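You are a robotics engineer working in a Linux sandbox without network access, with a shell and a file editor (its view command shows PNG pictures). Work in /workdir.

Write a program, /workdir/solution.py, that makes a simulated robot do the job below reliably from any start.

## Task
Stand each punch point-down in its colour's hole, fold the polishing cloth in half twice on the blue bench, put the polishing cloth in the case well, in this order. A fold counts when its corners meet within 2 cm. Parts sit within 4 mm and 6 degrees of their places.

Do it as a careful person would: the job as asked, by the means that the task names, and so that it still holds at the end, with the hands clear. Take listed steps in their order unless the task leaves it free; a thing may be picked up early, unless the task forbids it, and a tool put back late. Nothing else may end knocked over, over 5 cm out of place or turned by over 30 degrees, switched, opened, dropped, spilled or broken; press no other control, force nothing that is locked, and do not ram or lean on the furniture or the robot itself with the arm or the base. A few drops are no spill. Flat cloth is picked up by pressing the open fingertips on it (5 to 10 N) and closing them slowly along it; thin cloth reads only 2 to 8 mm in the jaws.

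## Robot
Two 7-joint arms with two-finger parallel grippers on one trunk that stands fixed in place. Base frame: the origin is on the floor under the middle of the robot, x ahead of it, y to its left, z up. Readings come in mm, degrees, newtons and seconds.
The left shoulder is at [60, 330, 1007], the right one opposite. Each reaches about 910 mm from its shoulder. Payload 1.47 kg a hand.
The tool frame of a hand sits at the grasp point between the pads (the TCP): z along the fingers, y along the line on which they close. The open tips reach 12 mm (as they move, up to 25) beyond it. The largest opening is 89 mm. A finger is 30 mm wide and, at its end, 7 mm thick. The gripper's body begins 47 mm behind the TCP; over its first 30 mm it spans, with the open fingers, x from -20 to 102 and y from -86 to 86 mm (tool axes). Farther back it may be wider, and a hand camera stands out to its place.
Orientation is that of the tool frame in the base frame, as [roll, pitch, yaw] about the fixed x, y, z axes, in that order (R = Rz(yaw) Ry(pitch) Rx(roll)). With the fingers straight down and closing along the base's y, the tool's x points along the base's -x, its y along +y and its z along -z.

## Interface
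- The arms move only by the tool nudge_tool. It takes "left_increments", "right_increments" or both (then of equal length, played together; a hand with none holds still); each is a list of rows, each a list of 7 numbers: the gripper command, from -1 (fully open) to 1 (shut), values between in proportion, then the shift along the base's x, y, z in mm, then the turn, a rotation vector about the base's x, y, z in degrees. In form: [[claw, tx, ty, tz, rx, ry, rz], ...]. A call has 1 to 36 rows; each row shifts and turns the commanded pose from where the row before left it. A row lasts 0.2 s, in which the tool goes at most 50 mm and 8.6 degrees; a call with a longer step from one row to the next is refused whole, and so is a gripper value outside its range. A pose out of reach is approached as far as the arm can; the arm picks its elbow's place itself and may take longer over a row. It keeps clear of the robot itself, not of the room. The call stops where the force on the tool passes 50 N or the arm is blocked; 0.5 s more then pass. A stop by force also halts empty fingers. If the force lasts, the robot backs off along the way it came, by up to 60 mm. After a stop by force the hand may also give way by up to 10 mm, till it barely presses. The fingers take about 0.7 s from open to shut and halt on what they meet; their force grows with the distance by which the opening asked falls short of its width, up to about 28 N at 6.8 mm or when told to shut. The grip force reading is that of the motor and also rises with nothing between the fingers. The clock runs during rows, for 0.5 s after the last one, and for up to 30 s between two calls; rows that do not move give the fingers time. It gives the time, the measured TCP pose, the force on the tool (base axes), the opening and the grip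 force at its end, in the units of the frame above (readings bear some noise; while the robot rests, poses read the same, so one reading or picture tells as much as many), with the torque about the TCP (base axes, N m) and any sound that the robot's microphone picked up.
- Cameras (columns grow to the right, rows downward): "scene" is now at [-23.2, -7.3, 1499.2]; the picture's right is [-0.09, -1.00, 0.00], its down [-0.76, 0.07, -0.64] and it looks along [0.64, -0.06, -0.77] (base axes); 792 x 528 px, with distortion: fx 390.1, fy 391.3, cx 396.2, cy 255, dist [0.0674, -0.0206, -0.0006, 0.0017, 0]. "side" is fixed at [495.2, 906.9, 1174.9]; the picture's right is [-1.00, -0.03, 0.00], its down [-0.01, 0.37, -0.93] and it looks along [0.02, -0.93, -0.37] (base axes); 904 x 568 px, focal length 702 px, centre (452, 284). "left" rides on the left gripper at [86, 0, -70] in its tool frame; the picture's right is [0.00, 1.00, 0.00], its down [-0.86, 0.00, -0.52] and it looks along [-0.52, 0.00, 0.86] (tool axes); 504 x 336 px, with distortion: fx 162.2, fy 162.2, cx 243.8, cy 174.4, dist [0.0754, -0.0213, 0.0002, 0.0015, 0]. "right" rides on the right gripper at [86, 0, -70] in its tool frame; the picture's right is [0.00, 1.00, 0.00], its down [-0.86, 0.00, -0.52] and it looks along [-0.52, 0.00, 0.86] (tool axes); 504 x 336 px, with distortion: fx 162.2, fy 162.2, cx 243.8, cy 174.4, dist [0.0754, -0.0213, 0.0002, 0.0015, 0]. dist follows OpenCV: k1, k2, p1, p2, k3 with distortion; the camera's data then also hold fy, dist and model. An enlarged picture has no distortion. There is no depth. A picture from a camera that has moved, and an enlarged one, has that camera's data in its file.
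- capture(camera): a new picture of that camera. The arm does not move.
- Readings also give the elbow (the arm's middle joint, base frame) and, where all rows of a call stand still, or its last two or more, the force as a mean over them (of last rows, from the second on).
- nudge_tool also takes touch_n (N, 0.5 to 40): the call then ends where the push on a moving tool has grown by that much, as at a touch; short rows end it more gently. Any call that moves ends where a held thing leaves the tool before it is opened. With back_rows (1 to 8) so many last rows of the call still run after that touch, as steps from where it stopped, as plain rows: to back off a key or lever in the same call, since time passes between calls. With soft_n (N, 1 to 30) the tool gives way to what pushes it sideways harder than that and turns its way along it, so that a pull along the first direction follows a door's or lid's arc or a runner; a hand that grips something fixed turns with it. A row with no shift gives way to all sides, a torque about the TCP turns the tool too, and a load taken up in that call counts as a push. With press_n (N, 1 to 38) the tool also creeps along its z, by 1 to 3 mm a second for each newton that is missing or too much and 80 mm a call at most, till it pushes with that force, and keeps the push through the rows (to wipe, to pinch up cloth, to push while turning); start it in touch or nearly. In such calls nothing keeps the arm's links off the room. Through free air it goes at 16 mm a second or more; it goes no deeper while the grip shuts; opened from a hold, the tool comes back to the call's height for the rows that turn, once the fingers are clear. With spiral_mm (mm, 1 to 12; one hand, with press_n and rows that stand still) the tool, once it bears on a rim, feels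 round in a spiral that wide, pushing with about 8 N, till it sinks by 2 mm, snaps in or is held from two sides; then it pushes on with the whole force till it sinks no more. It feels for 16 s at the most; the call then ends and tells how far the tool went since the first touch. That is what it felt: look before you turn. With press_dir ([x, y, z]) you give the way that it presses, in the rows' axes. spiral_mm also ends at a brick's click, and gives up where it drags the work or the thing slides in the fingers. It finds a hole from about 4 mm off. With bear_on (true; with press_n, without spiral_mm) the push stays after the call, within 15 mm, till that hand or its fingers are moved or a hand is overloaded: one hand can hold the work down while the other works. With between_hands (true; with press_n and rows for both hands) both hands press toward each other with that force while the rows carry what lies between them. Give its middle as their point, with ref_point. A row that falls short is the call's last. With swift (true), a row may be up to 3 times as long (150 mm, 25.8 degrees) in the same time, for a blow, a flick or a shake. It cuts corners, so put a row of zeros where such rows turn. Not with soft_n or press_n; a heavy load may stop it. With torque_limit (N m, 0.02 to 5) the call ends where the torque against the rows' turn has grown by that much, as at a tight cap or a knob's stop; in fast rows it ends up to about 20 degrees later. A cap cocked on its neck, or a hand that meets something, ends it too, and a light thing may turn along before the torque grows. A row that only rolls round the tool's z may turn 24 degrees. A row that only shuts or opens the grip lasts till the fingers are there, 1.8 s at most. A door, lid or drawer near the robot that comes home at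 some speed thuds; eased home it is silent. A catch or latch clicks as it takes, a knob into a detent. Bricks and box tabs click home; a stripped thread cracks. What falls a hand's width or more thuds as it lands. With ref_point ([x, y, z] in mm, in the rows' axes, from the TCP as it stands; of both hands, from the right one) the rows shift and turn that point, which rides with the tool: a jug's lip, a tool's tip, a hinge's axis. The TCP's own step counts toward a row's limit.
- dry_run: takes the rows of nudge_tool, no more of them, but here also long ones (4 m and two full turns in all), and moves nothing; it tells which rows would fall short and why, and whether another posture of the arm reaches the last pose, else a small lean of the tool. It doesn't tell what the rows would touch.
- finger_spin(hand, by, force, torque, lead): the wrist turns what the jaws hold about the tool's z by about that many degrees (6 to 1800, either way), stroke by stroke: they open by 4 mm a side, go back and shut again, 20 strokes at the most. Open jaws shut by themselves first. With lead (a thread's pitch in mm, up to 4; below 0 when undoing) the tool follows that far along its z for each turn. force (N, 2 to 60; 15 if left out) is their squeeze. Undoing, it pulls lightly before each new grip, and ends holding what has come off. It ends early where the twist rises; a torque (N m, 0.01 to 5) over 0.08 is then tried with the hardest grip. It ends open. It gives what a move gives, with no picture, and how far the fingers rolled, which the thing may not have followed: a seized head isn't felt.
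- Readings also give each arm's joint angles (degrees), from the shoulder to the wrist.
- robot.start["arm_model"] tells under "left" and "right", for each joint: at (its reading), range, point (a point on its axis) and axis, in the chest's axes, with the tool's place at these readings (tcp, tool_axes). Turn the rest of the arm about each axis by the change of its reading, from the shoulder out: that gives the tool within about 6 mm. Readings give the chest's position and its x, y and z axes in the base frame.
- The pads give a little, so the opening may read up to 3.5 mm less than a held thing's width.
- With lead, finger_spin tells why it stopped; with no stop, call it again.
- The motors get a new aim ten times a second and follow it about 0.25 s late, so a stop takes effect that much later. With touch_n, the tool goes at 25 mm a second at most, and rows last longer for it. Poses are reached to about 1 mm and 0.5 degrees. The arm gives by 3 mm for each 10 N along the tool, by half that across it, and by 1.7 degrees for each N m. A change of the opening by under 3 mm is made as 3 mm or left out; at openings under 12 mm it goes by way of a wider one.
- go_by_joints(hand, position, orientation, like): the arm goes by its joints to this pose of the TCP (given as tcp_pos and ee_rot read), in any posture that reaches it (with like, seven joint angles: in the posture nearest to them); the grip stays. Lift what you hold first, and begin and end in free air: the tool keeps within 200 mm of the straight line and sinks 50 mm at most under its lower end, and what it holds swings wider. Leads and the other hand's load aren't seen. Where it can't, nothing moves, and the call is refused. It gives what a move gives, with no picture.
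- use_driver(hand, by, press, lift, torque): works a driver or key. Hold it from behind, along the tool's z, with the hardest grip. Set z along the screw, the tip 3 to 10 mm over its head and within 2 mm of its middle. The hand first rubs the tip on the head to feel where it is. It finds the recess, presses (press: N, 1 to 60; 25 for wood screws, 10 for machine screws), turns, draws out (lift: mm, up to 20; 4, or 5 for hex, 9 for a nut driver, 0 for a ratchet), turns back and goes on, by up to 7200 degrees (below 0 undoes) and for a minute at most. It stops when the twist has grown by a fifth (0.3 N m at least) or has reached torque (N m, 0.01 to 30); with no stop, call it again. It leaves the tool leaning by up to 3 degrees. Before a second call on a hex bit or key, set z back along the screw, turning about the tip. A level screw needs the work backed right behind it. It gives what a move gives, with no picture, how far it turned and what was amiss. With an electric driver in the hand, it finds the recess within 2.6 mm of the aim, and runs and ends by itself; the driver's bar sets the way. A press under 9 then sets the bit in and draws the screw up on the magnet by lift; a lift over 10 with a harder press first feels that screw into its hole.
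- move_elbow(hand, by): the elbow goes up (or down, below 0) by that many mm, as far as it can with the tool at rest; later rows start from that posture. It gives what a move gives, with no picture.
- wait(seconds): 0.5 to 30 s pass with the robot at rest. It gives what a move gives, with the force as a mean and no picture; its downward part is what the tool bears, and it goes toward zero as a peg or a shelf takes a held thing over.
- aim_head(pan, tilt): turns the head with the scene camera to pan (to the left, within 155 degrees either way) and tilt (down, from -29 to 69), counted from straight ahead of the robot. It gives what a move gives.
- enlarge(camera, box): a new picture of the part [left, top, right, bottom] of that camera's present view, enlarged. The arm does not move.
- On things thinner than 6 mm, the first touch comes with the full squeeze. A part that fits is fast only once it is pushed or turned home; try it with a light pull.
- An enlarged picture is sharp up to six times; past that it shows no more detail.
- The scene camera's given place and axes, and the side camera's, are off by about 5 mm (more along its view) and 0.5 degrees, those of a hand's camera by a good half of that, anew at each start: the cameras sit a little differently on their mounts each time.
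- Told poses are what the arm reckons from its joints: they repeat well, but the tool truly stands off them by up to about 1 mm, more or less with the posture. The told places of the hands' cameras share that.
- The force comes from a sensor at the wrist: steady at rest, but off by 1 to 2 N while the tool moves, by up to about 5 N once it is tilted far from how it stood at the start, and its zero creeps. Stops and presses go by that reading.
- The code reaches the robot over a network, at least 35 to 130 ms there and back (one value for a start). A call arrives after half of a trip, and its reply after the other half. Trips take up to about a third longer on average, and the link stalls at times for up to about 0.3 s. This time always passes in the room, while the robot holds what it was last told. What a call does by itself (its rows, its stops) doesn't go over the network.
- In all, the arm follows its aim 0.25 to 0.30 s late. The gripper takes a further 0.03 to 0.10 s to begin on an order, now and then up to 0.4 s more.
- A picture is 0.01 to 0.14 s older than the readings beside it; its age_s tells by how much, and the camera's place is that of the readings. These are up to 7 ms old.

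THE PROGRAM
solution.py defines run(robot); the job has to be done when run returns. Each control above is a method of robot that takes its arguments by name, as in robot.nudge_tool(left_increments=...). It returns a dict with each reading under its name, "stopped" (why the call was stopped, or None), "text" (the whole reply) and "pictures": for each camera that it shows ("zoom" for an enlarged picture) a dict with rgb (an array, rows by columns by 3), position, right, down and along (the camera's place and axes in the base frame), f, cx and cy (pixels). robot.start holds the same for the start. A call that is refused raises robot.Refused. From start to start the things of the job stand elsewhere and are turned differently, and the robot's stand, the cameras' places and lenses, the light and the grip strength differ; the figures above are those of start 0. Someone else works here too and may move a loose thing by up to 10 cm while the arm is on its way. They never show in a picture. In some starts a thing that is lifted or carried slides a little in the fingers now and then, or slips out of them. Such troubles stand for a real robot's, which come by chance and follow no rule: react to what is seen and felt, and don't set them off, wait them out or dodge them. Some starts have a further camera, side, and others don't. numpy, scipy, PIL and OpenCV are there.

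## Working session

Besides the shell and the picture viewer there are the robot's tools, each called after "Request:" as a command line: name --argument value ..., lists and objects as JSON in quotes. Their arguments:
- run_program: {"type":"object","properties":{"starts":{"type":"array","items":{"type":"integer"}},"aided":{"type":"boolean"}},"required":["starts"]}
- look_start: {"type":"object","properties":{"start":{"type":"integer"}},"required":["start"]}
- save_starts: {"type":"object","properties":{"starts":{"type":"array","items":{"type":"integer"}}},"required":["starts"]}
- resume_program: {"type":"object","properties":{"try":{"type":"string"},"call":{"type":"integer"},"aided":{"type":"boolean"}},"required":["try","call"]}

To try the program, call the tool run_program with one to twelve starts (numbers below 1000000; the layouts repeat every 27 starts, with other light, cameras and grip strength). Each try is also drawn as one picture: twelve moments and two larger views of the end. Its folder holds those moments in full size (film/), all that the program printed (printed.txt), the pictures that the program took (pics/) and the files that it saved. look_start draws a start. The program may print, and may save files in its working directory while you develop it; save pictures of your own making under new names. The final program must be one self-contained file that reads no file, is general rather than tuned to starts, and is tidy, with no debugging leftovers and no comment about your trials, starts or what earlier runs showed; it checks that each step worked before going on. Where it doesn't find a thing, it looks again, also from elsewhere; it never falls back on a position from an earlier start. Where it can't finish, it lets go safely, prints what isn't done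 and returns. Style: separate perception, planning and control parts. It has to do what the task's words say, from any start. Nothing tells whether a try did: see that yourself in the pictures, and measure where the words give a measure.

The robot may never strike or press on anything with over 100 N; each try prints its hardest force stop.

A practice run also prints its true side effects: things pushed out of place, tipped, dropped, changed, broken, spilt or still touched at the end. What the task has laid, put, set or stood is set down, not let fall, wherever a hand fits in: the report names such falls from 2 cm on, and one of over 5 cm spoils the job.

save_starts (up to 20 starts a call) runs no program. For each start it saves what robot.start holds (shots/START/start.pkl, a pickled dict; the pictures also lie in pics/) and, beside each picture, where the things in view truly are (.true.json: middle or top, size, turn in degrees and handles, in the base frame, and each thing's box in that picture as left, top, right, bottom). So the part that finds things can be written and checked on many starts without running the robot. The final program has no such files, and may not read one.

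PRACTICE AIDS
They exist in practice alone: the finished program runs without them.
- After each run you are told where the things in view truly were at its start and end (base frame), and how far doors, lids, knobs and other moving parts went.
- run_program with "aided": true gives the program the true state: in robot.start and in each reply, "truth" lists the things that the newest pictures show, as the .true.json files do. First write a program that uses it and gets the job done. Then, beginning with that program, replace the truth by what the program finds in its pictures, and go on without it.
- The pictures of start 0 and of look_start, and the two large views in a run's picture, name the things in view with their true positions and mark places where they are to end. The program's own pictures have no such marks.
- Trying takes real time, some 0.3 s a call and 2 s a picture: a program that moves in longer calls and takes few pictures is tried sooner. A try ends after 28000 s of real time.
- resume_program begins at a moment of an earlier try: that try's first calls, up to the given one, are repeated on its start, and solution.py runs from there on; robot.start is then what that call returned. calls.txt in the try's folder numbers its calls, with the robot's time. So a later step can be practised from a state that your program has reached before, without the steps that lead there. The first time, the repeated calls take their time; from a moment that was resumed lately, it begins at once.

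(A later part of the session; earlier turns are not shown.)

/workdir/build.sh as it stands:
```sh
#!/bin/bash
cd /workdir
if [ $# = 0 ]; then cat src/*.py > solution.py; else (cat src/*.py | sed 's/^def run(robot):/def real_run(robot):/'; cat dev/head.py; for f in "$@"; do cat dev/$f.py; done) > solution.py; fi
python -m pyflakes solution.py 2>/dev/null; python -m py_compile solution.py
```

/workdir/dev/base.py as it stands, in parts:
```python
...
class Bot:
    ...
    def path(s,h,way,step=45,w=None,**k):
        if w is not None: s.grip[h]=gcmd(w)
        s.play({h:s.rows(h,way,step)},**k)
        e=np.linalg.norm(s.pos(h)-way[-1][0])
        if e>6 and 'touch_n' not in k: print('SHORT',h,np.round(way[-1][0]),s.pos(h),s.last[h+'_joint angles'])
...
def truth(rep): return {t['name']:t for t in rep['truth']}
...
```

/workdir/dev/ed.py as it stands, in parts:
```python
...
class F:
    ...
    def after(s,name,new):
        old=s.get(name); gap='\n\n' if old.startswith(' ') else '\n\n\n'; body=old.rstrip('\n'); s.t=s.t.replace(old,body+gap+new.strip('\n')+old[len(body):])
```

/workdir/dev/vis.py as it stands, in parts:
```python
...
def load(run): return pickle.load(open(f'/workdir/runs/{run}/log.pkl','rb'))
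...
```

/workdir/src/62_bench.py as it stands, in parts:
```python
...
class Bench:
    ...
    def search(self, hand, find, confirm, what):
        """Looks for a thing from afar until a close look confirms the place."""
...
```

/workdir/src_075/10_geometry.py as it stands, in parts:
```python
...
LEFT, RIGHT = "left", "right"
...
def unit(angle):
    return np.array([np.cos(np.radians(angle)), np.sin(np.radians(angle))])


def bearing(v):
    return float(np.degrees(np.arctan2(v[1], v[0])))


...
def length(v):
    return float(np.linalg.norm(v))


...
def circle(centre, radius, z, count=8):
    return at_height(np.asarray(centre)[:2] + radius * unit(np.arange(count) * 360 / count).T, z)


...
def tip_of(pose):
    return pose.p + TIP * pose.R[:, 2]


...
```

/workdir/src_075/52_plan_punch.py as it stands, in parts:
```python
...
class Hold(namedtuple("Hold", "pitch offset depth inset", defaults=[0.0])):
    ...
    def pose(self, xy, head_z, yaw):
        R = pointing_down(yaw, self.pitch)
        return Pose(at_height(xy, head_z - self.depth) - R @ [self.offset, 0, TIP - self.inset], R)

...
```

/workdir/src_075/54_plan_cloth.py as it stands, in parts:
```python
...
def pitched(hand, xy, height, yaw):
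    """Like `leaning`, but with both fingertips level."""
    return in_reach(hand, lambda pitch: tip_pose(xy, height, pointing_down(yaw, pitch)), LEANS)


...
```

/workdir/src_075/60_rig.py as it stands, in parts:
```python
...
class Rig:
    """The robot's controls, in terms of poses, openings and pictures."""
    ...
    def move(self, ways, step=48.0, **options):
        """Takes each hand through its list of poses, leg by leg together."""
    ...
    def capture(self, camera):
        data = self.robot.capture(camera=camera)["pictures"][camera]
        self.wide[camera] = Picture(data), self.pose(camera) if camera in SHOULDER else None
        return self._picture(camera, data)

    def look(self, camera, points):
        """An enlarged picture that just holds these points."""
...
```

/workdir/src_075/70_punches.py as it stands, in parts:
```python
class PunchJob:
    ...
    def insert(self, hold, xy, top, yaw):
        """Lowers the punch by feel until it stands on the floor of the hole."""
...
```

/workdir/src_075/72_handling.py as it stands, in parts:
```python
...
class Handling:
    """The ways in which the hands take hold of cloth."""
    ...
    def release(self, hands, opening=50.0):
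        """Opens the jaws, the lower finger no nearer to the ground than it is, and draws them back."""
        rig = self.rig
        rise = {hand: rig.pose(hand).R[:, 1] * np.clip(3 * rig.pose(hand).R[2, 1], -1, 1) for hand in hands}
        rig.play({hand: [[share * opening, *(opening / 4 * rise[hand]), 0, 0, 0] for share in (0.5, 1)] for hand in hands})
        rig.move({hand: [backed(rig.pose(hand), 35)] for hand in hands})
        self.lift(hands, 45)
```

View /workdir/v/a.png

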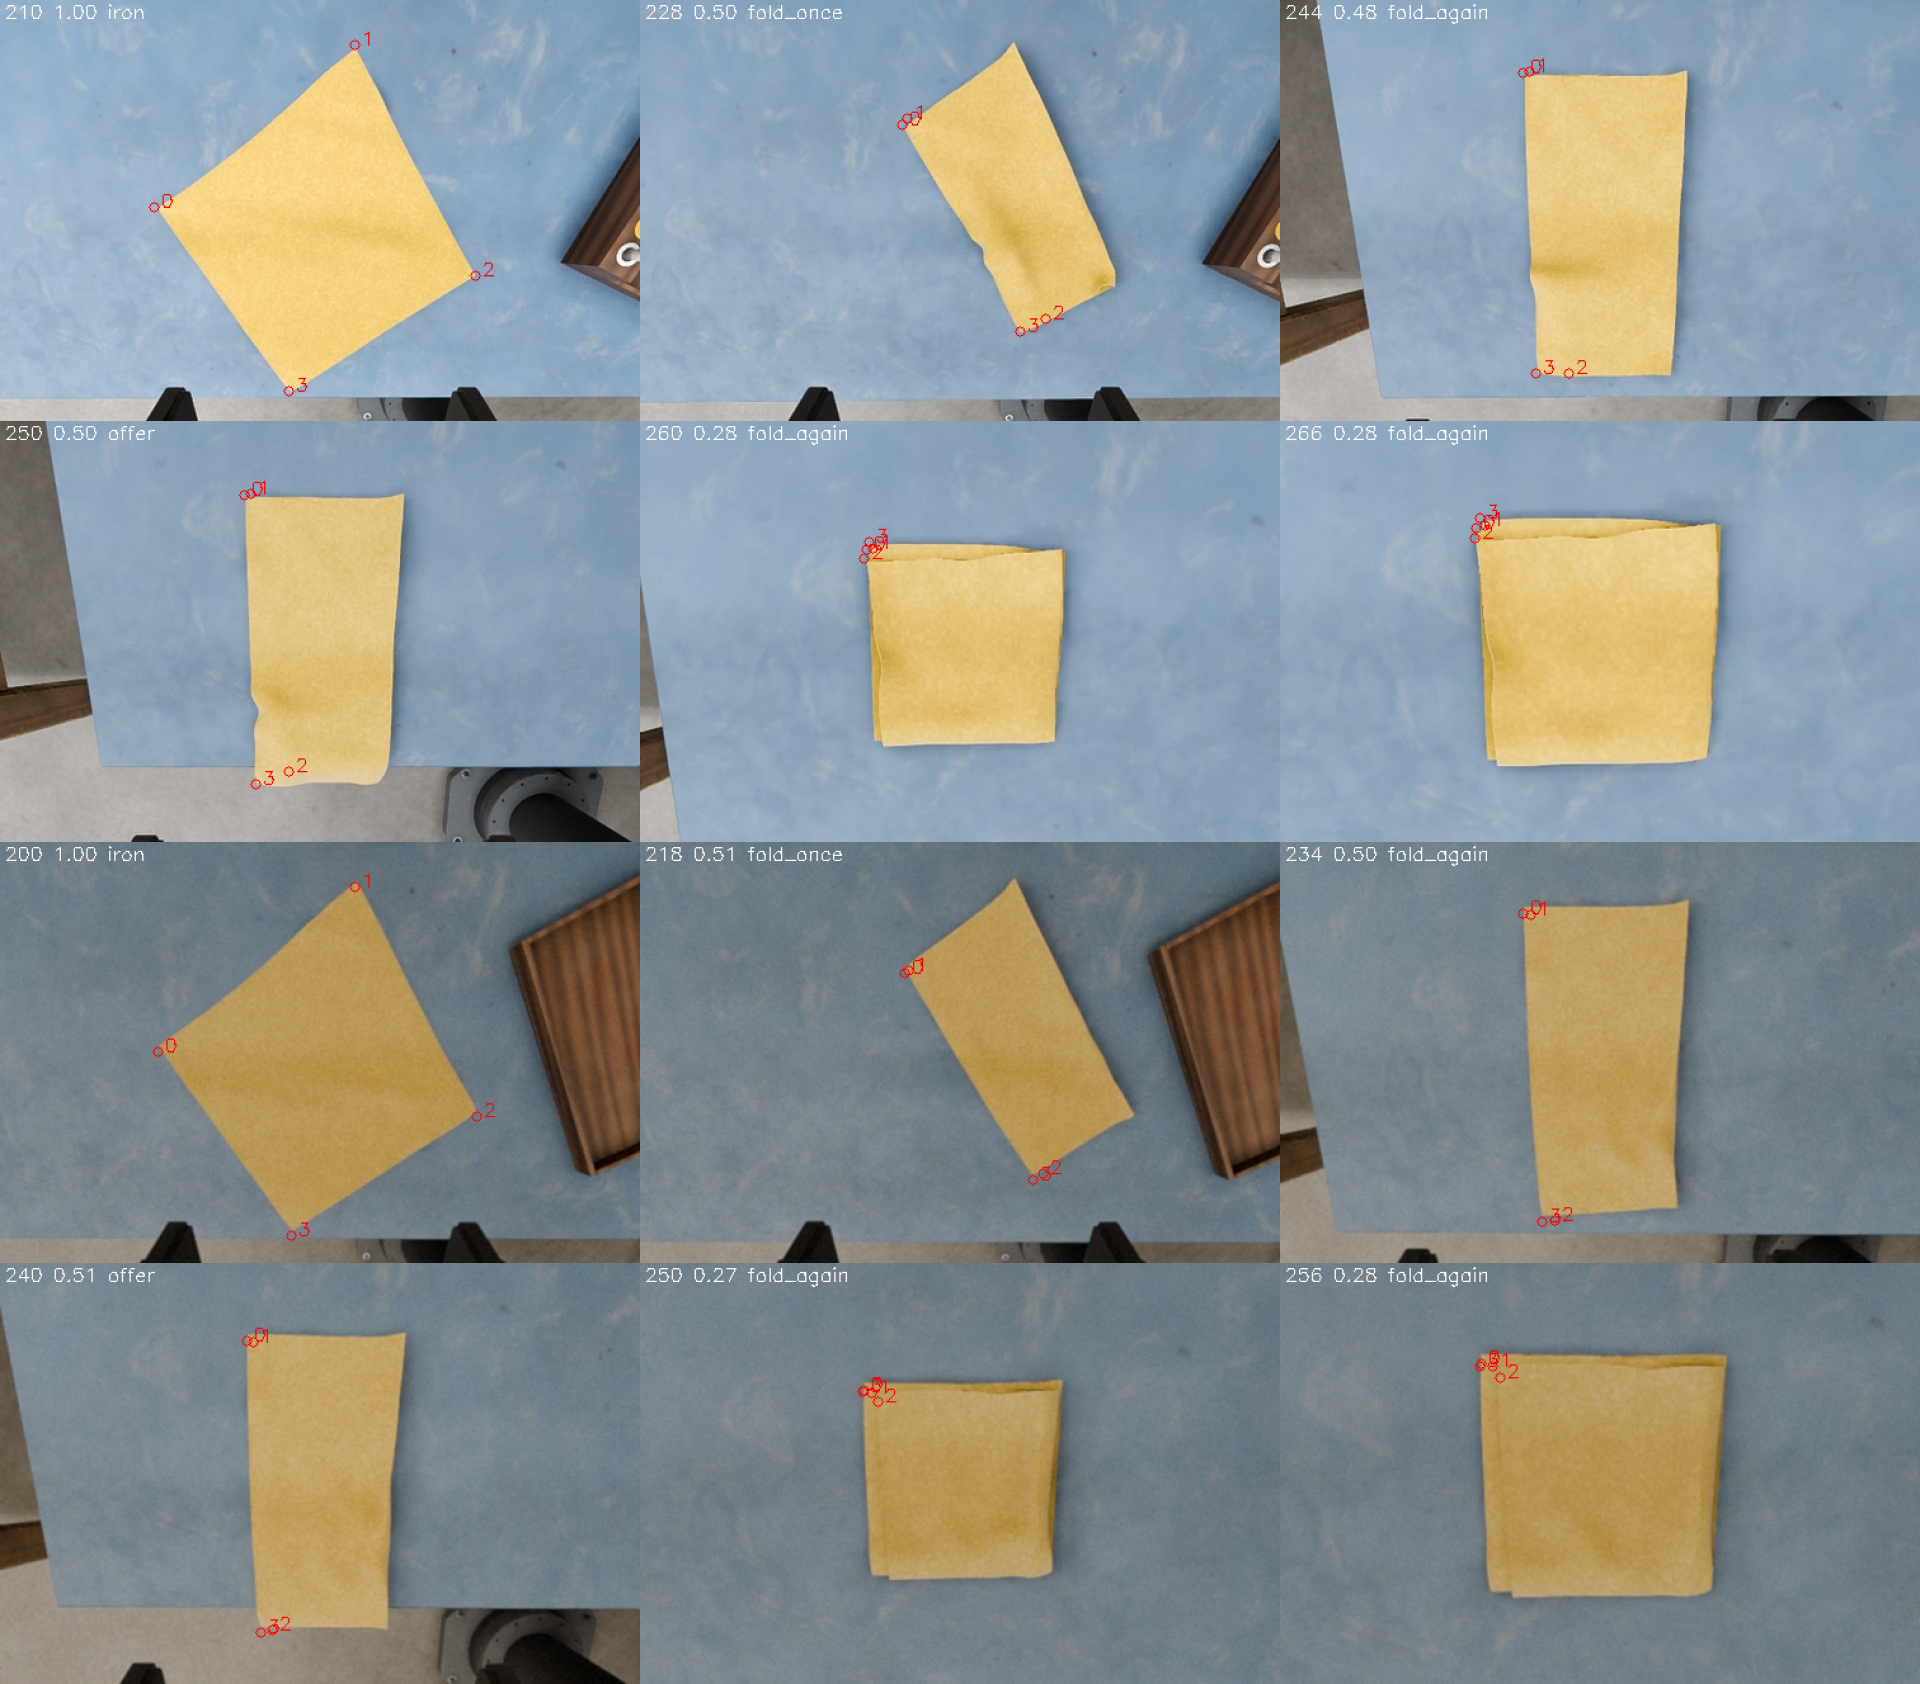

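```bash
cd /workdir && cat > /tmp/a.py <<'E'
import sys,glob,pickle,re; sys.path.insert(0,'dev')
import numpy as np
for f in sorted(glob.glob('runs/0[5-9]*/calls.pkl')):
    run=f.split('/')[1]; C=pickle.load(open(f,'rb')); txt=open(f'runs/{run}/printed.txt').read().split('\n')
    for i,c in enumerate(C):
        if c['name']=='nudge_tool' and 'gather' in c['who'] and 'fold_once' in c['who'] and 'squeeze' not in c['who'] and 'press_n' not in c['k']:
            r=c['r']; after=[l for l in txt if re.match(r'#\d+ \d+ cloth ',l) and int(l[1:].split()[0])>c['n']]
            fo=[l for l in txt if 'folded?' in l and int(l[1:].split()[0])>c['n']]
            tent=[l for l in txt if ' tent ' in l and int(l[1:].split()[0])<c['n']]
            d=re.search(r'd (\[.*?\])',after[0]).group(1) if after and ' d ' in after[0] else ''
            ho=[l for l in txt if ' hold (' in l and int(l[1:].split()[0])>=c['n']]
            print(run,c['n'],'L',r['left_gripper_width'],r['left_finger_force'],'R',r['right_gripper_width'],r['right_finger_force'],'|',ho[0].split('hold')[1] if ho else '','|',d[:22],'|',fo[0].split('?')[1] if fo else '',tent[-1].split('[')[-1][:4] if tent else '')
E
python /tmp/a.py
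```

```text
064_start108 284 L 2.4 28.0 R 3.3 3.4 |  (2.4, 27.9) (2.4, 17.2) | [5, 6, 290, 293, 293,  |  [2.6, 4.7] 0.969 55.0
064_start117 255 L 2.8 6.2 R 3.2 7.1 |  (2.8, 19.2) (2.8, 17.3) | [4, 18, 291, 294, 298, |  [2.5, 8.8] 0.952 15.0
064_start117 424 L 3.2 3.1 R 2.8 12.1 |  (2.4, 28.3) (2.4, 28.4) | [5, 6, 292, 296, 297,  |  [4.6, 6.9] 0.948 13.0
064_start119 271 L 2.9 4.8 R 2.9 5.7 |  (2.9, 18.5) (2.3, 19.4) | [7, 10, 289, 296, 296, |  [2.8, 6.4] 0.961 10.0
064_start121 215 L 2.9 6.5 R 2.9 5.4 |  (2.4, 27.8) (2.4, 28.3) | [8, 11, 290, 297, 298, |  [5.0, 7.8] 0.952 13.0
064_start121 422 L 3.2 3.6 R 2.9 4.9 |  (2.4, 28.1) (2.4, 27.8) | [4, 8, 294, 296, 299,  |  [6.5, 5.8] 0.939 13.0
064_start121 686 L 2.9 12.1 R 2.9 7.1 |  (2.4, 22.3) (2.4, 28.3) | [7, 8, 293, 294, 297,  |  [5.1, 5.2] 0.949 11.0
064_start122 211 L 2.8 7.4 R 3.5 4.8 |  (2.8, 19.4) (2.4, 27.9) | [9, 11, 290, 295, 296, |  [3.2, 7.6] 0.973 13.0
064_start133 217 L 2.7 7.8 R 5.3 5.4 |  (2.3, 20.8) (2.7, 10.5) | [7, 7, 293, 297, 297,  |  [1.9, 3.4] 0.962 13.0
067_start135 73 L 2.7 6.5 R 3.1 4.6 |  (2.4, 19.1) (2.4, 18.1) | [7, 7, 292, 297, 297,  |  [3.3, 6.9] 0.976 47.0
067_start147 73 L 2.9 7.6 R 2.9 5.8 |  (2.4, 20.4) (2.4, 19.9) | [5, 5, 288, 291, 292,  |  [2.3, 4.9] 0.974 44.0
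067_start148 65 L 3.2 4.8 R 2.9 11.6 |  (2.9, 18.5) (2.3, 27.6) | [5, 6, 294, 299, 299,  |  [4.9, 5.5] 0.953 12.0
067_start149 78 L 2.4 28.4 R 2.7 5.6 |  (2.4, 28.6) (2.4, 27.5) | [6, 9, 293, 296, 296,  |  [4.4, 6.4] 0.965 11.0
067_start160 78 L 2.9 20.5 R 5.1 4.1 |  (2.9, 21.2) (2.9, 6.1) | [5, 7, 294, 297, 298,  |  [2.2, 4.0] 0.950 14.0
070_start139 104 L 2.8 6.1 R 2.8 5.1 |  (2.4, 24.9) (2.4, 17.1) | [8, 9, 291, 296, 298,  |  [2.7, 4.4] 0.950 14.0
070_start142 91 L 2.7 6.5 R 2.7 7.3 |  (2.3, 28.0) (2.3, 28.7) | [8, 10, 290, 295, 297, |  [5.1, 9.1] 0.954 11.0
070_start144 91 L 2.9 9.9 R 2.9 7.5 |  (2.3, 21.7) (2.3, 19.4) | [4, 7, 293, 296, 299,  |  [4.8, 7.5] 0.964 15.0
070_start145 79 L 2.3 28.1 R 2.9 9.2 |  (2.3, 27.9) (2.3, 20.5) | [6, 9, 293, 296, 299,  |  [5.8, 6.8] 0.960 14.0
070_start146 78 L 3.1 3.3 R 2.8 6.3 |  (2.8, 18.2) (2.5, 20.0) | [6, 10, 291, 296, 297, |  [5.3, 5.4] 0.958 10.0
070_start160 91 L 2.9 5.4 R 6.1 5.7 |  (2.9, 14.7) (3.6, 4.6) | [6, 13, 294, 296, 299, |  [0.6, 3.5] 0.965 20.0
070_start160 286 L 2.5 20.9 R 2.9 21.1 |  (2.5, 20.9) (2.9, 21.1) | [8, 16, 290, 294, 295, |  14.0
071_start139 212 L 3.2 2.5 R 2.4 24.6 |  (2.8, 15.6) (2.4, 24.9) | [6, 8, 295, 296, 298,  |  [4.2, 5.9] 0.970 12.0
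071_start160 217 L 2.9 5.8 R 2.9 5.2 |  (2.9, 15.3) (2.9, 14.3) | [6, 8, 292, 298, 298,  |  [4.4, 7.8] 0.961 12.0
071_start162 207 L 2.3 28.1 R 2.9 8.4 |  (2.3, 27.8) (2.3, 18.3) | [9, 10, 290, 296, 296, |  [3.3, 9.5] 0.965 45.0
071_start173 239 L 2.7 4.2 R 2.7 11.6 |  (2.7, 18.8) (2.4, 27.9) | [5, 6, 293, 297, 297,  |  [5.7, 5.1] 0.964 11.0
071_start180 229 L 3.2 3.4 R 4.4 4.6 |  (2.8, 17.0) (2.3, 28.1) | [5, 16, 292, 292, 293, |  [1.8, 8.4] 0.961 32.0
071_start185 229 L 2.8 4.6 R 2.4 27.6 |  (2.8, 18.1) (2.4, 27.3) | [7, 8, 294, 297, 298,  |  [5.7, 6.4] 0.969 13.0
075_start190 222 L 3.2 3.3 R 2.8 9.4 |  (2.8, 17.3) (2.4, 27.8) | [5, 8, 292, 296, 299,  |  [5.9, 7.5] 0.952 14.0
075_start192 206 L 2.7 10.6 R 5.1 4.1 |  (2.3, 20.9) (2.7, 7.5) | [6, 7, 292, 297, 297,  |  [3.4, 5.7] 0.979 18.0
075_start193 214 L 2.7 5.7 R 2.7 9.8 |  (2.7, 19.2) (2.4, 27.7) | [5, 10, 293, 296, 298, |  [5.7, 7.0] 0.967 12.0
075_start195 213 L 2.8 12.9 R 2.8 6.2 |  (2.3, 22.9) (2.3, 27.6) | [3, 5, 289, 291, 292,  |  [2.8, 6.8] 0.969 33.0
075_start200 279 L 2.7 5.0 R 2.7 5.9 |  (2.4, 21.2) (2.7, 15.3) | [7, 8, 290, 294, 297,  |  [5.4, 5.7] 0.963 8.0,
075_start202 207 L 3.0 8.1 R 4.8 4.0 |  (3.0, 19.7) (3.0, 9.2) | [6, 16, 297, 298, 298, |  [5.7, 6.6] 0.962 14.0
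075_start203 206 L 3.0 6.4 R 3.0 7.7 |  (2.2, 28.2) (2.2, 28.1) | [4, 6, 296, 297, 297,  |  [5.7, 3.2] 0.963 12.0
075_start206 211 L 3.1 3.9 R 3.1 5.2 |  (2.7, 17.7) (2.3, 17.8) | [5, 6, 294, 297, 298,  |  [5.4, 5.3] 0.963 13.0
075_start208 210 L 3.2 2.3 R 2.5 19.6 |  (2.9, 13.1) (2.5, 19.9) | [6, 7, 296, 297, 300,  |  [4.3, 5.0] 0.959 31.0
075_start211 220 L 3.2 2.4 R 2.8 4.2 |  (2.8, 21.2) (2.4, 20.9) | [6, 6, 292, 298, 298,  |  [4.9, 7.2] 0.963 10.0
075_start213 217 L 2.8 7.9 R 4.4 6.7 |  (2.4, 20.1) (2.8, 13.9) | [8, 38, 286, 289, 290, |  [1.1, 4.1] 0.940 13.0
```

```bash
cd /workdir && cat > dev/t1.py <<'E'

ST=[(0, 60), (0,110), (0, 155), (-BACK, 150), (2-BACK,138), (5 - BACK, 125), (40-BACK,92), (80 - BACK, 55), (130 - BACK, 16), (145 - BACK, 10)]
E
cat > dev/t2.py <<'E'

def corners(tag,rig,heading,origin,pic=True):
    tip=(tip_of(rig.pose(LEFT))+tip_of(rig.pose(RIGHT)))/2; S.tag=tag
    rig.look(CAM,np.r_[circle(tip,170,tip[2]+20),circle(tip,170,740)]); S.tag=''
    t=S.truth['polishing cloth']; K=np.array(t['own_corners'],float)
    A=np.array([unit(heading),unit(heading+90)]); Q=(K[:,:2]-origin)@A.T
    print('#%d %-8s tip %d,%d |'%(S.n,tag,A[0]@(tip[:2]-origin),tip[2]-740),' '.join('(%d,%d,%d)'%(q[0],q[1],k[2]-740) for q,k in zip(Q,K)),'gaps %d %d'%(length(K[0]-K[1]),length(K[2]-K[3])))
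def trial(S):
    global CAM
    rig=Rig(S); rig.opening={LEFT:0,RIGHT:0}; hands=Handling(rig)
    try: rig.capture('side'); CAM='side'
    except S.Refused: CAM='scene'
    spots={h:tip_of(rig.pose(h))[:2] for h in (LEFT,RIGHT)}; angle=bearing(spots[LEFT]-spots[RIGHT])-90; o=(spots[LEFT]+spots[RIGHT])/2
    for group in ST:
        group=group if isinstance(group,list) else [group]
        rig.move({h:[pitched(h,s+a*unit(angle),z,angle+90) for a,z in group] for h,s in spots.items()},step=25)
        corners('%d,%d'%group[-1],rig,angle,o)
    hands.release([LEFT,RIGHT]); corners('let go',rig,angle,o)
E
python - <<'E'
import pickle
C=pickle.load(open('/workdir/runs/075_start213/calls.pkl','rb'))
import numpy as np
c=[c for c in C if c['n']==220][0]; R=np.array(c['k']['left_increments']); print(np.c_[np.cumsum(R[:,1:3],0)@[np.cos(np.radians(-57.4)),np.sin(np.radians(-57.4))],np.cumsum(R[:,3])].round().tolist())
E
sed -n 215,222p runs/075_start213/calls.txt; ls runs/075_start213/pics | grep side
```

```text
[[0.0, 20.0], [0.0, 39.0], [0.0, 59.0], [0.0, 82.0], [0.0, 106.0], [0.0, 130.0], [0.0, 154.0], [0.0, 149.0], [3.0, 136.0], [5.0, 124.0], [20.0, 110.0], [35.0, 96.0], [50.0, 82.0], [65.0, 68.0], [80.0, 54.0], [97.0, 41.0], [113.0, 28.0], [130.0, 15.0], [145.0, 9.0]]
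215 360.2 s nudge_tool
216 364.4 s nudge_tool
217 370.4 s nudge_tool
218 371.8 s nudge_tool
219 377.8 s nudge_tool
220 382.9 s nudge_tool
221 384.3 s nudge_tool
222 385.9 s nudge_tool
000_side.json
000_side.png
```

```bash
cd /workdir && cat > dev/t1.py <<'E'

ST=[(0, 60), (0,110), (0, 155), [(0, 150), (3,136)], (5, 125), (35,96), (80, 55), [(130, 16), (145, 10)]]
E
./build.sh t1 t2
```

```text
(no output)
```

Request:
resume_program --try "075_start213" --call 219 --aided true

```text
start 213: the program ran to its end; ended at 395 s after 21 calls; force stops 0; side effects: none; picture: runs/076_start213/film.png
truly, at the start (base frame, mm): gift case middle [610.0, -115.0, 771.0], turned -24.0 degrees; white grip punch middle [650.0, -374.0, 802.0], turned -85.0 degrees; yellow grip punch middle [527.0, -384.0, 804.0], turned -85.0 degrees; orange grip punch middle [712.0, -368.0, 806.0], turned -85.0 degrees; red grip punch middle [589.0, -379.0, 808.0], turned -85.0 degrees; pink grip punch middle [743.0, -366.0, 810.0], turned -85.0 degrees; purple grip punch middle [496.0, -386.0, 812.0], turned -85.0 degrees; blue grip punch middle [620.0, -376.0, 814.0], turned -85.0 degrees; green grip punch middle [681.0, -371.0, 816.0], turned -85.0 degrees; black grip punch middle [558.0, -381.0, 818.0], turned -85.0 degrees; polishing cloth middle [484.0, 274.0, 757.0], its own corners [[504.0, 336.0, 741.0], [562.0, 279.0, 741.0], [539.0, 152.0, 741.0], [378.0, 323.0, 741.0]], 36% lying open; blue bench top [755.0, 50.0, 740.0], turned -90.0 degrees; case well top [602.0, -133.0, 746.0], turned -24.0 degrees
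truly, at the end (base frame, mm): gift case middle [610.0, -115.0, 771.0], turned -24.0 degrees; white grip punch middle [536.0, 21.0, 802.0], turned -87.0 degrees; yellow grip punch middle [564.0, 9.0, 804.0], turned -88.0 degrees; orange grip punch middle [592.0, -4.0, 806.0], turned -89.0 degrees; red grip punch middle [620.0, -17.0, 808.0], turned -89.0 degrees; pink grip punch middle [649.0, -29.0, 810.0], turned -81.0 degrees; purple grip punch middle [677.0, -42.0, 812.0], turned -80.0 degrees; blue grip punch middle [705.0, -55.0, 814.0], turned -92.0 degrees; green grip punch middle [734.0, -67.0, 816.0], turned -81.0 degrees; black grip punch middle [761.0, -80.0, 818.0], turned -70.0 degrees; polishing cloth middle [593.0, 289.0, 743.0], its own corners [[681.0, 426.0, 741.0], [707.0, 390.0, 741.0], [450.0, 242.0, 741.0], [430.0, 274.0, 741.0]], 51% lying open; blue bench top [755.0, 50.0, 740.0], turned -90.0 degrees; case well top [602.0, -132.0, 746.0], turned -24.0 degrees
#3 0,60     tip 0,58 | (-100,145,1) (102,146,1) (107,-150,1) (-103,-151,1) gaps 202 210
#5 0,110    tip 0,109 | (-51,145,1) (54,146,1) (57,-150,1) (-56,-150,1) gaps 106 113
#7 0,155    tip 0,154 | (-12,144,26) (-5,143,26) (7,-151,23) (-17,-148,24) gaps 7 25
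#9 3,136    tip 3,136 | (-2,144,7) (3,142,6) (11,-152,5) (-18,-147,6) gaps 6 31
#11 5,125    tip 4,125 | (-5,145,1) (4,142,1) (9,-152,1) (-13,-150,1) gaps 10 22
#13 35,96    tip 34,95 | (-1,145,1) (19,145,1) (9,-152,1) (-7,-151,1) gaps 21 17
#15 80,55    tip 80,55 | (-19,142,1) (26,145,1) (21,-151,1) (-19,-151,1) gaps 46 41
#17 145,10   tip 144,10 | (16,143,1) (61,145,1) (57,-153,1) (21,-154,1) gaps 44 36
#21 let go   tip 144,88 | (16,143,1) (61,145,1) (47,-150,1) (9,-150,1) gaps 44 37
sim 394.5 real 66 calls 21
```

```bash
cd /workdir && cat > dev/t1.py <<'E'

ST=[[(0, 60), (0, 155)], (5, 141), (22,132), (42, 123), (75,94), (108, 60), [(155, 18), (170, 10)]]
E
./build.sh t1 t2
```

```text
(no output)
```

Request:
resume_program --try "075_start213" --call 219 --aided true

```text
start 213: the program ran to its end; ended at 393 s after 19 calls; force stops 0; side effects: none; picture: runs/077_start213/film.png
truly, at the start (base frame, mm): gift case middle [610.0, -115.0, 771.0], turned -24.0 degrees; white grip punch middle [650.0, -374.0, 802.0], turned -85.0 degrees; yellow grip punch middle [527.0, -384.0, 804.0], turned -85.0 degrees; orange grip punch middle [712.0, -368.0, 806.0], turned -85.0 degrees; red grip punch middle [589.0, -379.0, 808.0], turned -85.0 degrees; pink grip punch middle [743.0, -366.0, 810.0], turned -85.0 degrees; purple grip punch middle [496.0, -386.0, 812.0], turned -85.0 degrees; blue grip punch middle [620.0, -376.0, 814.0], turned -85.0 degrees; green grip punch middle [681.0, -371.0, 816.0], turned -85.0 degrees; black grip punch middle [558.0, -381.0, 818.0], turned -85.0 degrees; polishing cloth middle [484.0, 274.0, 757.0], its own corners [[504.0, 336.0, 741.0], [562.0, 279.0, 741.0], [539.0, 152.0, 741.0], [378.0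, 323.0, 741.0]], 36% lying open; blue bench top [755.0, 50.0, 740.0], turned -90.0 degrees; case well top [602.0, -133.0, 746.0], turned -24.0 degrees
truly, at the end (base frame, mm): gift case middle [610.0, -115.0, 771.0], turned -24.0 degrees; white grip punch middle [536.0, 21.0, 802.0], turned -87.0 degrees; yellow grip punch middle [564.0, 9.0, 804.0], turned -88.0 degrees; orange grip punch middle [592.0, -4.0, 806.0], turned -89.0 degrees; red grip punch middle [620.0, -17.0, 808.0], turned -89.0 degrees; pink grip punch middle [649.0, -29.0, 810.0], turned -81.0 degrees; purple grip punch middle [677.0, -42.0, 812.0], turned -80.0 degrees; blue grip punch middle [705.0, -55.0, 814.0], turned -92.0 degrees; green grip punch middle [734.0, -67.0, 816.0], turned -81.0 degrees; black grip punch middle [761.0, -80.0, 818.0], turned -70.0 degrees; polishing cloth middle [605.0, 270.0, 743.0], its own corners [[697.0, 405.0, 743.0], [704.0, 397.0, 741.0], [445.0, 257.0, 741.0], [443.0, 259.0, 743.0]], 51% lying open; blue bench top [755.0, 50.0, 740.0], turned -90.0 degrees; case well top [602.0, -132.0, 746.0], turned -24.0 degrees
#3 0,155    tip 0,153 | (-5,144,24) (0,143,24) (15,-152,22) (-24,-146,23) gaps 6 40
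#5 5,141    tip 5,141 | (-4,144,12) (2,142,12) (14,-152,10) (-19,-145,12) gaps 7 34
#7 22,132   tip 21,131 | (20,142,2) (26,143,2) (23,-151,1) (-4,-150,3) gaps 7 27
#9 42,123   tip 41,123 | (13,143,1) (28,146,1) (24,-152,1) (2,-148,1) gaps 15 22
#11 75,94    tip 74,94 | (11,145,1) (27,144,1) (24,-152,1) (5,-149,1) gaps 16 19
#13 108,60   tip 109,59 | (12,145,2) (28,144,1) (27,-152,1) (7,-149,1) gaps 15 20
#15 170,10   tip 169,11 | (42,143,3) (52,145,1) (47,-152,1) (46,-152,3) gaps 10 2
#19 let go   tip 168,87 | (43,145,3) (53,146,1) (32,-146,1) (29,-147,3) gaps 10 3
sim 392.8 real 61 calls 19
```

```bash
cd /workdir && cat > dev/t1.py <<'E'

ST=[[(0, 60), (0, 155), (4, 143), (50, 122), (113, 58), (158, 18), (172, 10)]]
E
./build.sh t1 t2
```

```text
(no output)
```

Request:
resume_program --try "075_start213" --call 219 --aided true

```text
start 213: the program ran to its end; ended at 388 s after 7 calls; force stops 0; side effects: none; picture: runs/078_start213/film.png
truly, at the start (base frame, mm): gift case middle [610.0, -115.0, 771.0], turned -24.0 degrees; white grip punch middle [650.0, -374.0, 802.0], turned -85.0 degrees; yellow grip punch middle [527.0, -384.0, 804.0], turned -85.0 degrees; orange grip punch middle [712.0, -368.0, 806.0], turned -85.0 degrees; red grip punch middle [589.0, -379.0, 808.0], turned -85.0 degrees; pink grip punch middle [743.0, -366.0, 810.0], turned -85.0 degrees; purple grip punch middle [496.0, -386.0, 812.0], turned -85.0 degrees; blue grip punch middle [620.0, -376.0, 814.0], turned -85.0 degrees; green grip punch middle [681.0, -371.0, 816.0], turned -85.0 degrees; black grip punch middle [558.0, -381.0, 818.0], turned -85.0 degrees; polishing cloth middle [484.0, 274.0, 757.0], its own corners [[504.0, 336.0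, 741.0], [562.0, 279.0, 741.0], [539.0, 152.0, 741.0], [378.0, 323.0, 741.0]], 36% lying open; blue bench top [755.0, 50.0, 740.0], turned -90.0 degrees; case well top [602.0, -133.0, 746.0], turned -24.0 degrees
truly, at the end (base frame, mm): gift case middle [610.0, -115.0, 771.0], turned -24.0 degrees; white grip punch middle [536.0, 21.0, 802.0], turned -87.0 degrees; yellow grip punch middle [564.0, 9.0, 804.0], turned -88.0 degrees; orange grip punch middle [592.0, -4.0, 806.0], turned -89.0 degrees; red grip punch middle [620.0, -17.0, 808.0], turned -89.0 degrees; pink grip punch middle [649.0, -29.0, 810.0], turned -81.0 degrees; purple grip punch middle [677.0, -42.0, 812.0], turned -80.0 degrees; blue grip punch middle [705.0, -55.0, 814.0], turned -92.0 degrees; green grip punch middle [734.0, -67.0, 816.0], turned -81.0 degrees; black grip punch middle [761.0, -80.0, 818.0], turned -70.0 degrees; polishing cloth middle [605.0, 269.0, 743.0], its own corners [[697.0, 403.0, 743.0], [703.0, 397.0, 741.0], [445.0, 256.0, 741.0], [444.0, 258.0, 743.0]], 51% lying open; blue bench top [755.0, 50.0, 740.0], turned -90.0 degrees; case well top [602.0, -132.0, 746.0], turned -24.0 degrees
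#3 172,10   tip 171,9 | (43,142,3) (52,144,1) (48,-154,1) (49,-153,3) gaps 8 2
#7 let go   tip 171,85 | (44,144,3) (53,146,1) (33,-147,1) (30,-147,3) gaps 8 3
sim 387.6 real 43 calls 7
```

```bash
cd /workdir && cat > dev/t1.py <<'E'

ST=[[(0, 60), (0, 155)], (4, 143), (27,132), (50, 122), (80,92), (113, 58), [(158, 18), (172, 10)]]
E
./build.sh t1 t2
```

```text
(no output)
```

Request:
resume_program --try "075_start213" --call 219 --aided true

```text
start 213: the program ran to its end; ended at 394 s after 19 calls; force stops 0; side effects: none; picture: runs/079_start213/film.png
truly, at the start (base frame, mm): gift case middle [610.0, -115.0, 771.0], turned -24.0 degrees; white grip punch middle [650.0, -374.0, 802.0], turned -85.0 degrees; yellow grip punch middle [527.0, -384.0, 804.0], turned -85.0 degrees; orange grip punch middle [712.0, -368.0, 806.0], turned -85.0 degrees; red grip punch middle [589.0, -379.0, 808.0], turned -85.0 degrees; pink grip punch middle [743.0, -366.0, 810.0], turned -85.0 degrees; purple grip punch middle [496.0, -386.0, 812.0], turned -85.0 degrees; blue grip punch middle [620.0, -376.0, 814.0], turned -85.0 degrees; green grip punch middle [681.0, -371.0, 816.0], turned -85.0 degrees; black grip punch middle [558.0, -381.0, 818.0], turned -85.0 degrees; polishing cloth middle [484.0, 274.0, 757.0], its own corners [[504.0, 336.0, 741.0], [562.0, 279.0, 741.0], [539.0, 152.0, 741.0], [378.0, 323.0, 741.0]], 36% lying open; blue bench top [755.0, 50.0, 740.0], turned -90.0 degrees; case well top [602.0, -133.0, 746.0], turned -24.0 degrees
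truly, at the end (base frame, mm): gift case middle [610.0, -115.0, 771.0], turned -24.0 degrees; white grip punch middle [536.0, 21.0, 802.0], turned -87.0 degrees; yellow grip punch middle [564.0, 9.0, 804.0], turned -88.0 degrees; orange grip punch middle [592.0, -4.0, 806.0], turned -89.0 degrees; red grip punch middle [620.0, -17.0, 808.0], turned -89.0 degrees; pink grip punch middle [649.0, -29.0, 810.0], turned -81.0 degrees; purple grip punch middle [677.0, -42.0, 812.0], turned -80.0 degrees; blue grip punch middle [705.0, -55.0, 814.0], turned -92.0 degrees; green grip punch middle [734.0, -67.0, 816.0], turned -81.0 degrees; black grip punch middle [761.0, -80.0, 818.0], turned -70.0 degrees; polishing cloth middle [608.0, 266.0, 744.0], its own corners [[693.0, 401.0, 743.0], [695.0, 396.0, 741.0], [465.0, 223.0, 741.0], [447.0, 256.0, 741.0]], 50% lying open; blue bench top [755.0, 50.0, 740.0], turned -90.0 degrees; case well top [602.0, -132.0, 746.0], turned -24.0 degrees
#3 0,155    tip 0,153 | (-8,144,24) (-2,142,23) (10,-152,22) (-19,-148,23) gaps 6 30
#5 4,143    tip 4,142 | (-4,144,13) (2,142,13) (14,-153,12) (-18,-147,13) gaps 7 34
#7 27,132   tip 26,132 | (17,143,3) (21,141,2) (34,-152,2) (6,-150,3) gaps 5 28
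#9 50,122   tip 49,122 | (17,143,1) (23,142,1) (34,-152,1) (5,-151,1) gaps 6 28
#11 80,92    tip 80,91 | (9,144,1) (15,140,1) (42,-152,1) (-1,-149,1) gaps 7 44
#13 113,58   tip 112,58 | (12,141,1) (17,138,1) (47,-151,1) (6,-148,1) gaps 6 41
#15 172,10   tip 172,10 | (45,139,3) (49,138,1) (85,-152,1) (49,-151,1) gaps 4 36
#19 let go   tip 172,88 | (44,139,3) (49,138,1) (71,-148,1) (34,-145,1) gaps 5 37
sim 393.7 real 64 calls 19
```

```bash
cd /workdir && cat > dev/t3.py <<'E'

VAR={'old':([(0,150),(5,125),(80,55),(130,16),(145,10)],25),
     'v2':([(4,142),(48,122),(113,58),(158,18),(172,10)],25),
     'fast':([(4,142),(48,122),(113,58),(158,18),(172,10)],49),
     'long':([(0,142),(72,122),(137,58),(182,18),(196,10)],25)}
def trial(S):
    global CAM
    rig=Rig(S); rig.opening={LEFT:0,RIGHT:0}; hands=Handling(rig); CAM='scene'
    spots={h:tip_of(rig.pose(h))[:2] for h in (LEFT,RIGHT)}; angle=bearing(spots[LEFT]-spots[RIGHT])-90; o=(spots[LEFT]+spots[RIGHT])/2
    def go(group,step): rig.move({h:[pitched(h,s+(a-20)*unit(angle),z,angle+90) for a,z in group] for h,s in spots.items()},step=step)
    first=True
    for rep in range(5):
        for name,(st,step) in VAR.items():
            if first: go([(20,60),(20,120)],25)
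            else: go([(90,90),(20,122),(0,128)],25)
            first=False
            if step==25: go([(0,155)]+st,step)
            else: go([(0,155)],25); go(st,step)
            corners(name,rig,angle,o)
E
./build.sh t2 t3; sed -i '0,/^def trial(S):/s//def trial0(S):/' solution.py
```

```text
(no output)
```

Request:
resume_program --try "075_start213" --call 219 --aided true

```text
start 213: the program ran to its end; ended at 518 s after 66 calls; force stops 0; side effects: ps cloth is still touched; picture: runs/080_start213/film.png
truly, at the start (base frame, mm): gift case middle [610.0, -115.0, 771.0], turned -24.0 degrees; white grip punch middle [650.0, -374.0, 802.0], turned -85.0 degrees; yellow grip punch middle [527.0, -384.0, 804.0], turned -85.0 degrees; orange grip punch middle [712.0, -368.0, 806.0], turned -85.0 degrees; red grip punch middle [589.0, -379.0, 808.0], turned -85.0 degrees; pink grip punch middle [743.0, -366.0, 810.0], turned -85.0 degrees; purple grip punch middle [496.0, -386.0, 812.0], turned -85.0 degrees; blue grip punch middle [620.0, -376.0, 814.0], turned -85.0 degrees; green grip punch middle [681.0, -371.0, 816.0], turned -85.0 degrees; black grip punch middle [558.0, -381.0, 818.0], turned -85.0 degrees; polishing cloth middle [484.0, 274.0, 757.0], its own corners [[504.0, 336.0, 741.0], [562.0, 279.0, 741.0], [539.0, 152.0, 741.0], [378.0, 323.0, 741.0]], 36% lying open; blue bench top [755.0, 50.0, 740.0], turned -90.0 degrees; case well top [602.0, -133.0, 746.0], turned -24.0 degrees
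truly, at the end (base frame, mm): gift case middle [610.0, -115.0, 771.0], turned -24.0 degrees; white grip punch middle [536.0, 21.0, 802.0], turned -87.0 degrees; yellow grip punch middle [564.0, 9.0, 804.0], turned -88.0 degrees; orange grip punch middle [592.0, -4.0, 806.0], turned -89.0 degrees; red grip punch middle [620.0, -17.0, 808.0], turned -89.0 degrees; pink grip punch middle [649.0, -29.0, 810.0], turned -81.0 degrees; purple grip punch middle [677.0, -42.0, 812.0], turned -80.0 degrees; blue grip punch middle [705.0, -55.0, 814.0], turned -92.0 degrees; green grip punch middle [734.0, -67.0, 816.0], turned -81.0 degrees; black grip punch middle [761.0, -80.0, 818.0], turned -70.0 degrees; polishing cloth middle [613.0, 263.0, 743.0], its own corners [[703.0, 402.0, 745.0], [704.0, 394.0, 741.0], [450.0, 238.0, 741.0], [454.0, 239.0, 745.0]], 49% lying open; blue bench top [755.0, 50.0, 740.0], turned -90.0 degrees; case well top [602.0, -132.0, 746.0], turned -24.0 degrees
#4 old      tip 124,10 | (-3,139,1) (2,138,1) (38,-151,1) (1,-152,1) gaps 5 36
#7 v2       tip 151,10 | (22,138,2) (28,136,1) (66,-153,1) (29,-151,3) gaps 6 37
#11 fast     tip 151,10 | (25,145,3) (30,143,1) (27,-154,1) (28,-151,5) gaps 5 5
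#14 long     tip 175,10 | (49,145,3) (51,142,1) (51,-155,1) (52,-151,5) gaps 4 6
#17 old      tip 124,10 | (-3,144,5) (2,140,1) (37,-149,1) (1,-149,9) gaps 8 36
#20 v2       tip 150,11 | (23,144,4) (31,142,1) (56,-151,1) (31,-150,23) gaps 8 33
#24 fast     tip 152,10 | (26,147,4) (33,143,1) (27,-154,1) (27,-149,5) gaps 8 6
#27 long     tip 175,9 | (49,147,4) (55,143,1) (52,-154,1) (52,-150,5) gaps 7 6
#30 old      tip 123,9 | (-3,146,5) (2,142,1) (2,-154,1) (2,-151,5) gaps 8 5
#33 v2       tip 151,9 | (22,146,5) (28,142,1) (26,-155,1) (28,-151,5) gaps 8 5
#37 fast     tip 151,10 | (26,148,4) (33,144,1) (28,-153,1) (27,-149,5) gaps 8 5
#40 long     tip 175,10 | (49,148,5) (55,144,1) (52,-154,1) (52,-148,5) gaps 8 7
#43 old      tip 125,10 | (0,147,7) (2,141,1) (34,-149,1) (4,-147,21) gaps 9 36
#46 v2       tip 151,10 | (23,146,5) (30,142,1) (28,-154,1) (29,-151,5) gaps 9 4
#50 fast     tip 151,9 | (24,147,5) (33,144,1) (27,-152,1) (27,-149,5) gaps 10 5
#53 long     tip 175,10 | (49,147,6) (58,144,1) (50,-153,1) (51,-149,5) gaps 10 5
#56 old      tip 124,9 | (-4,147,4) (3,143,1) (0,-151,1) (0,-150,4) gaps 8 3
#59 v2       tip 152,10 | (24,147,4) (31,143,1) (28,-153,1) (29,-149,5) gaps 8 5
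#63 fast     tip 152,10 | (26,148,5) (33,145,1) (27,-152,1) (28,-147,5) gaps 9 6
#66 long     tip 175,10 | (49,148,5) (56,145,1) (51,-152,1) (52,-148,5) gaps 9 5
sim 517.7 real 584 calls 66
```

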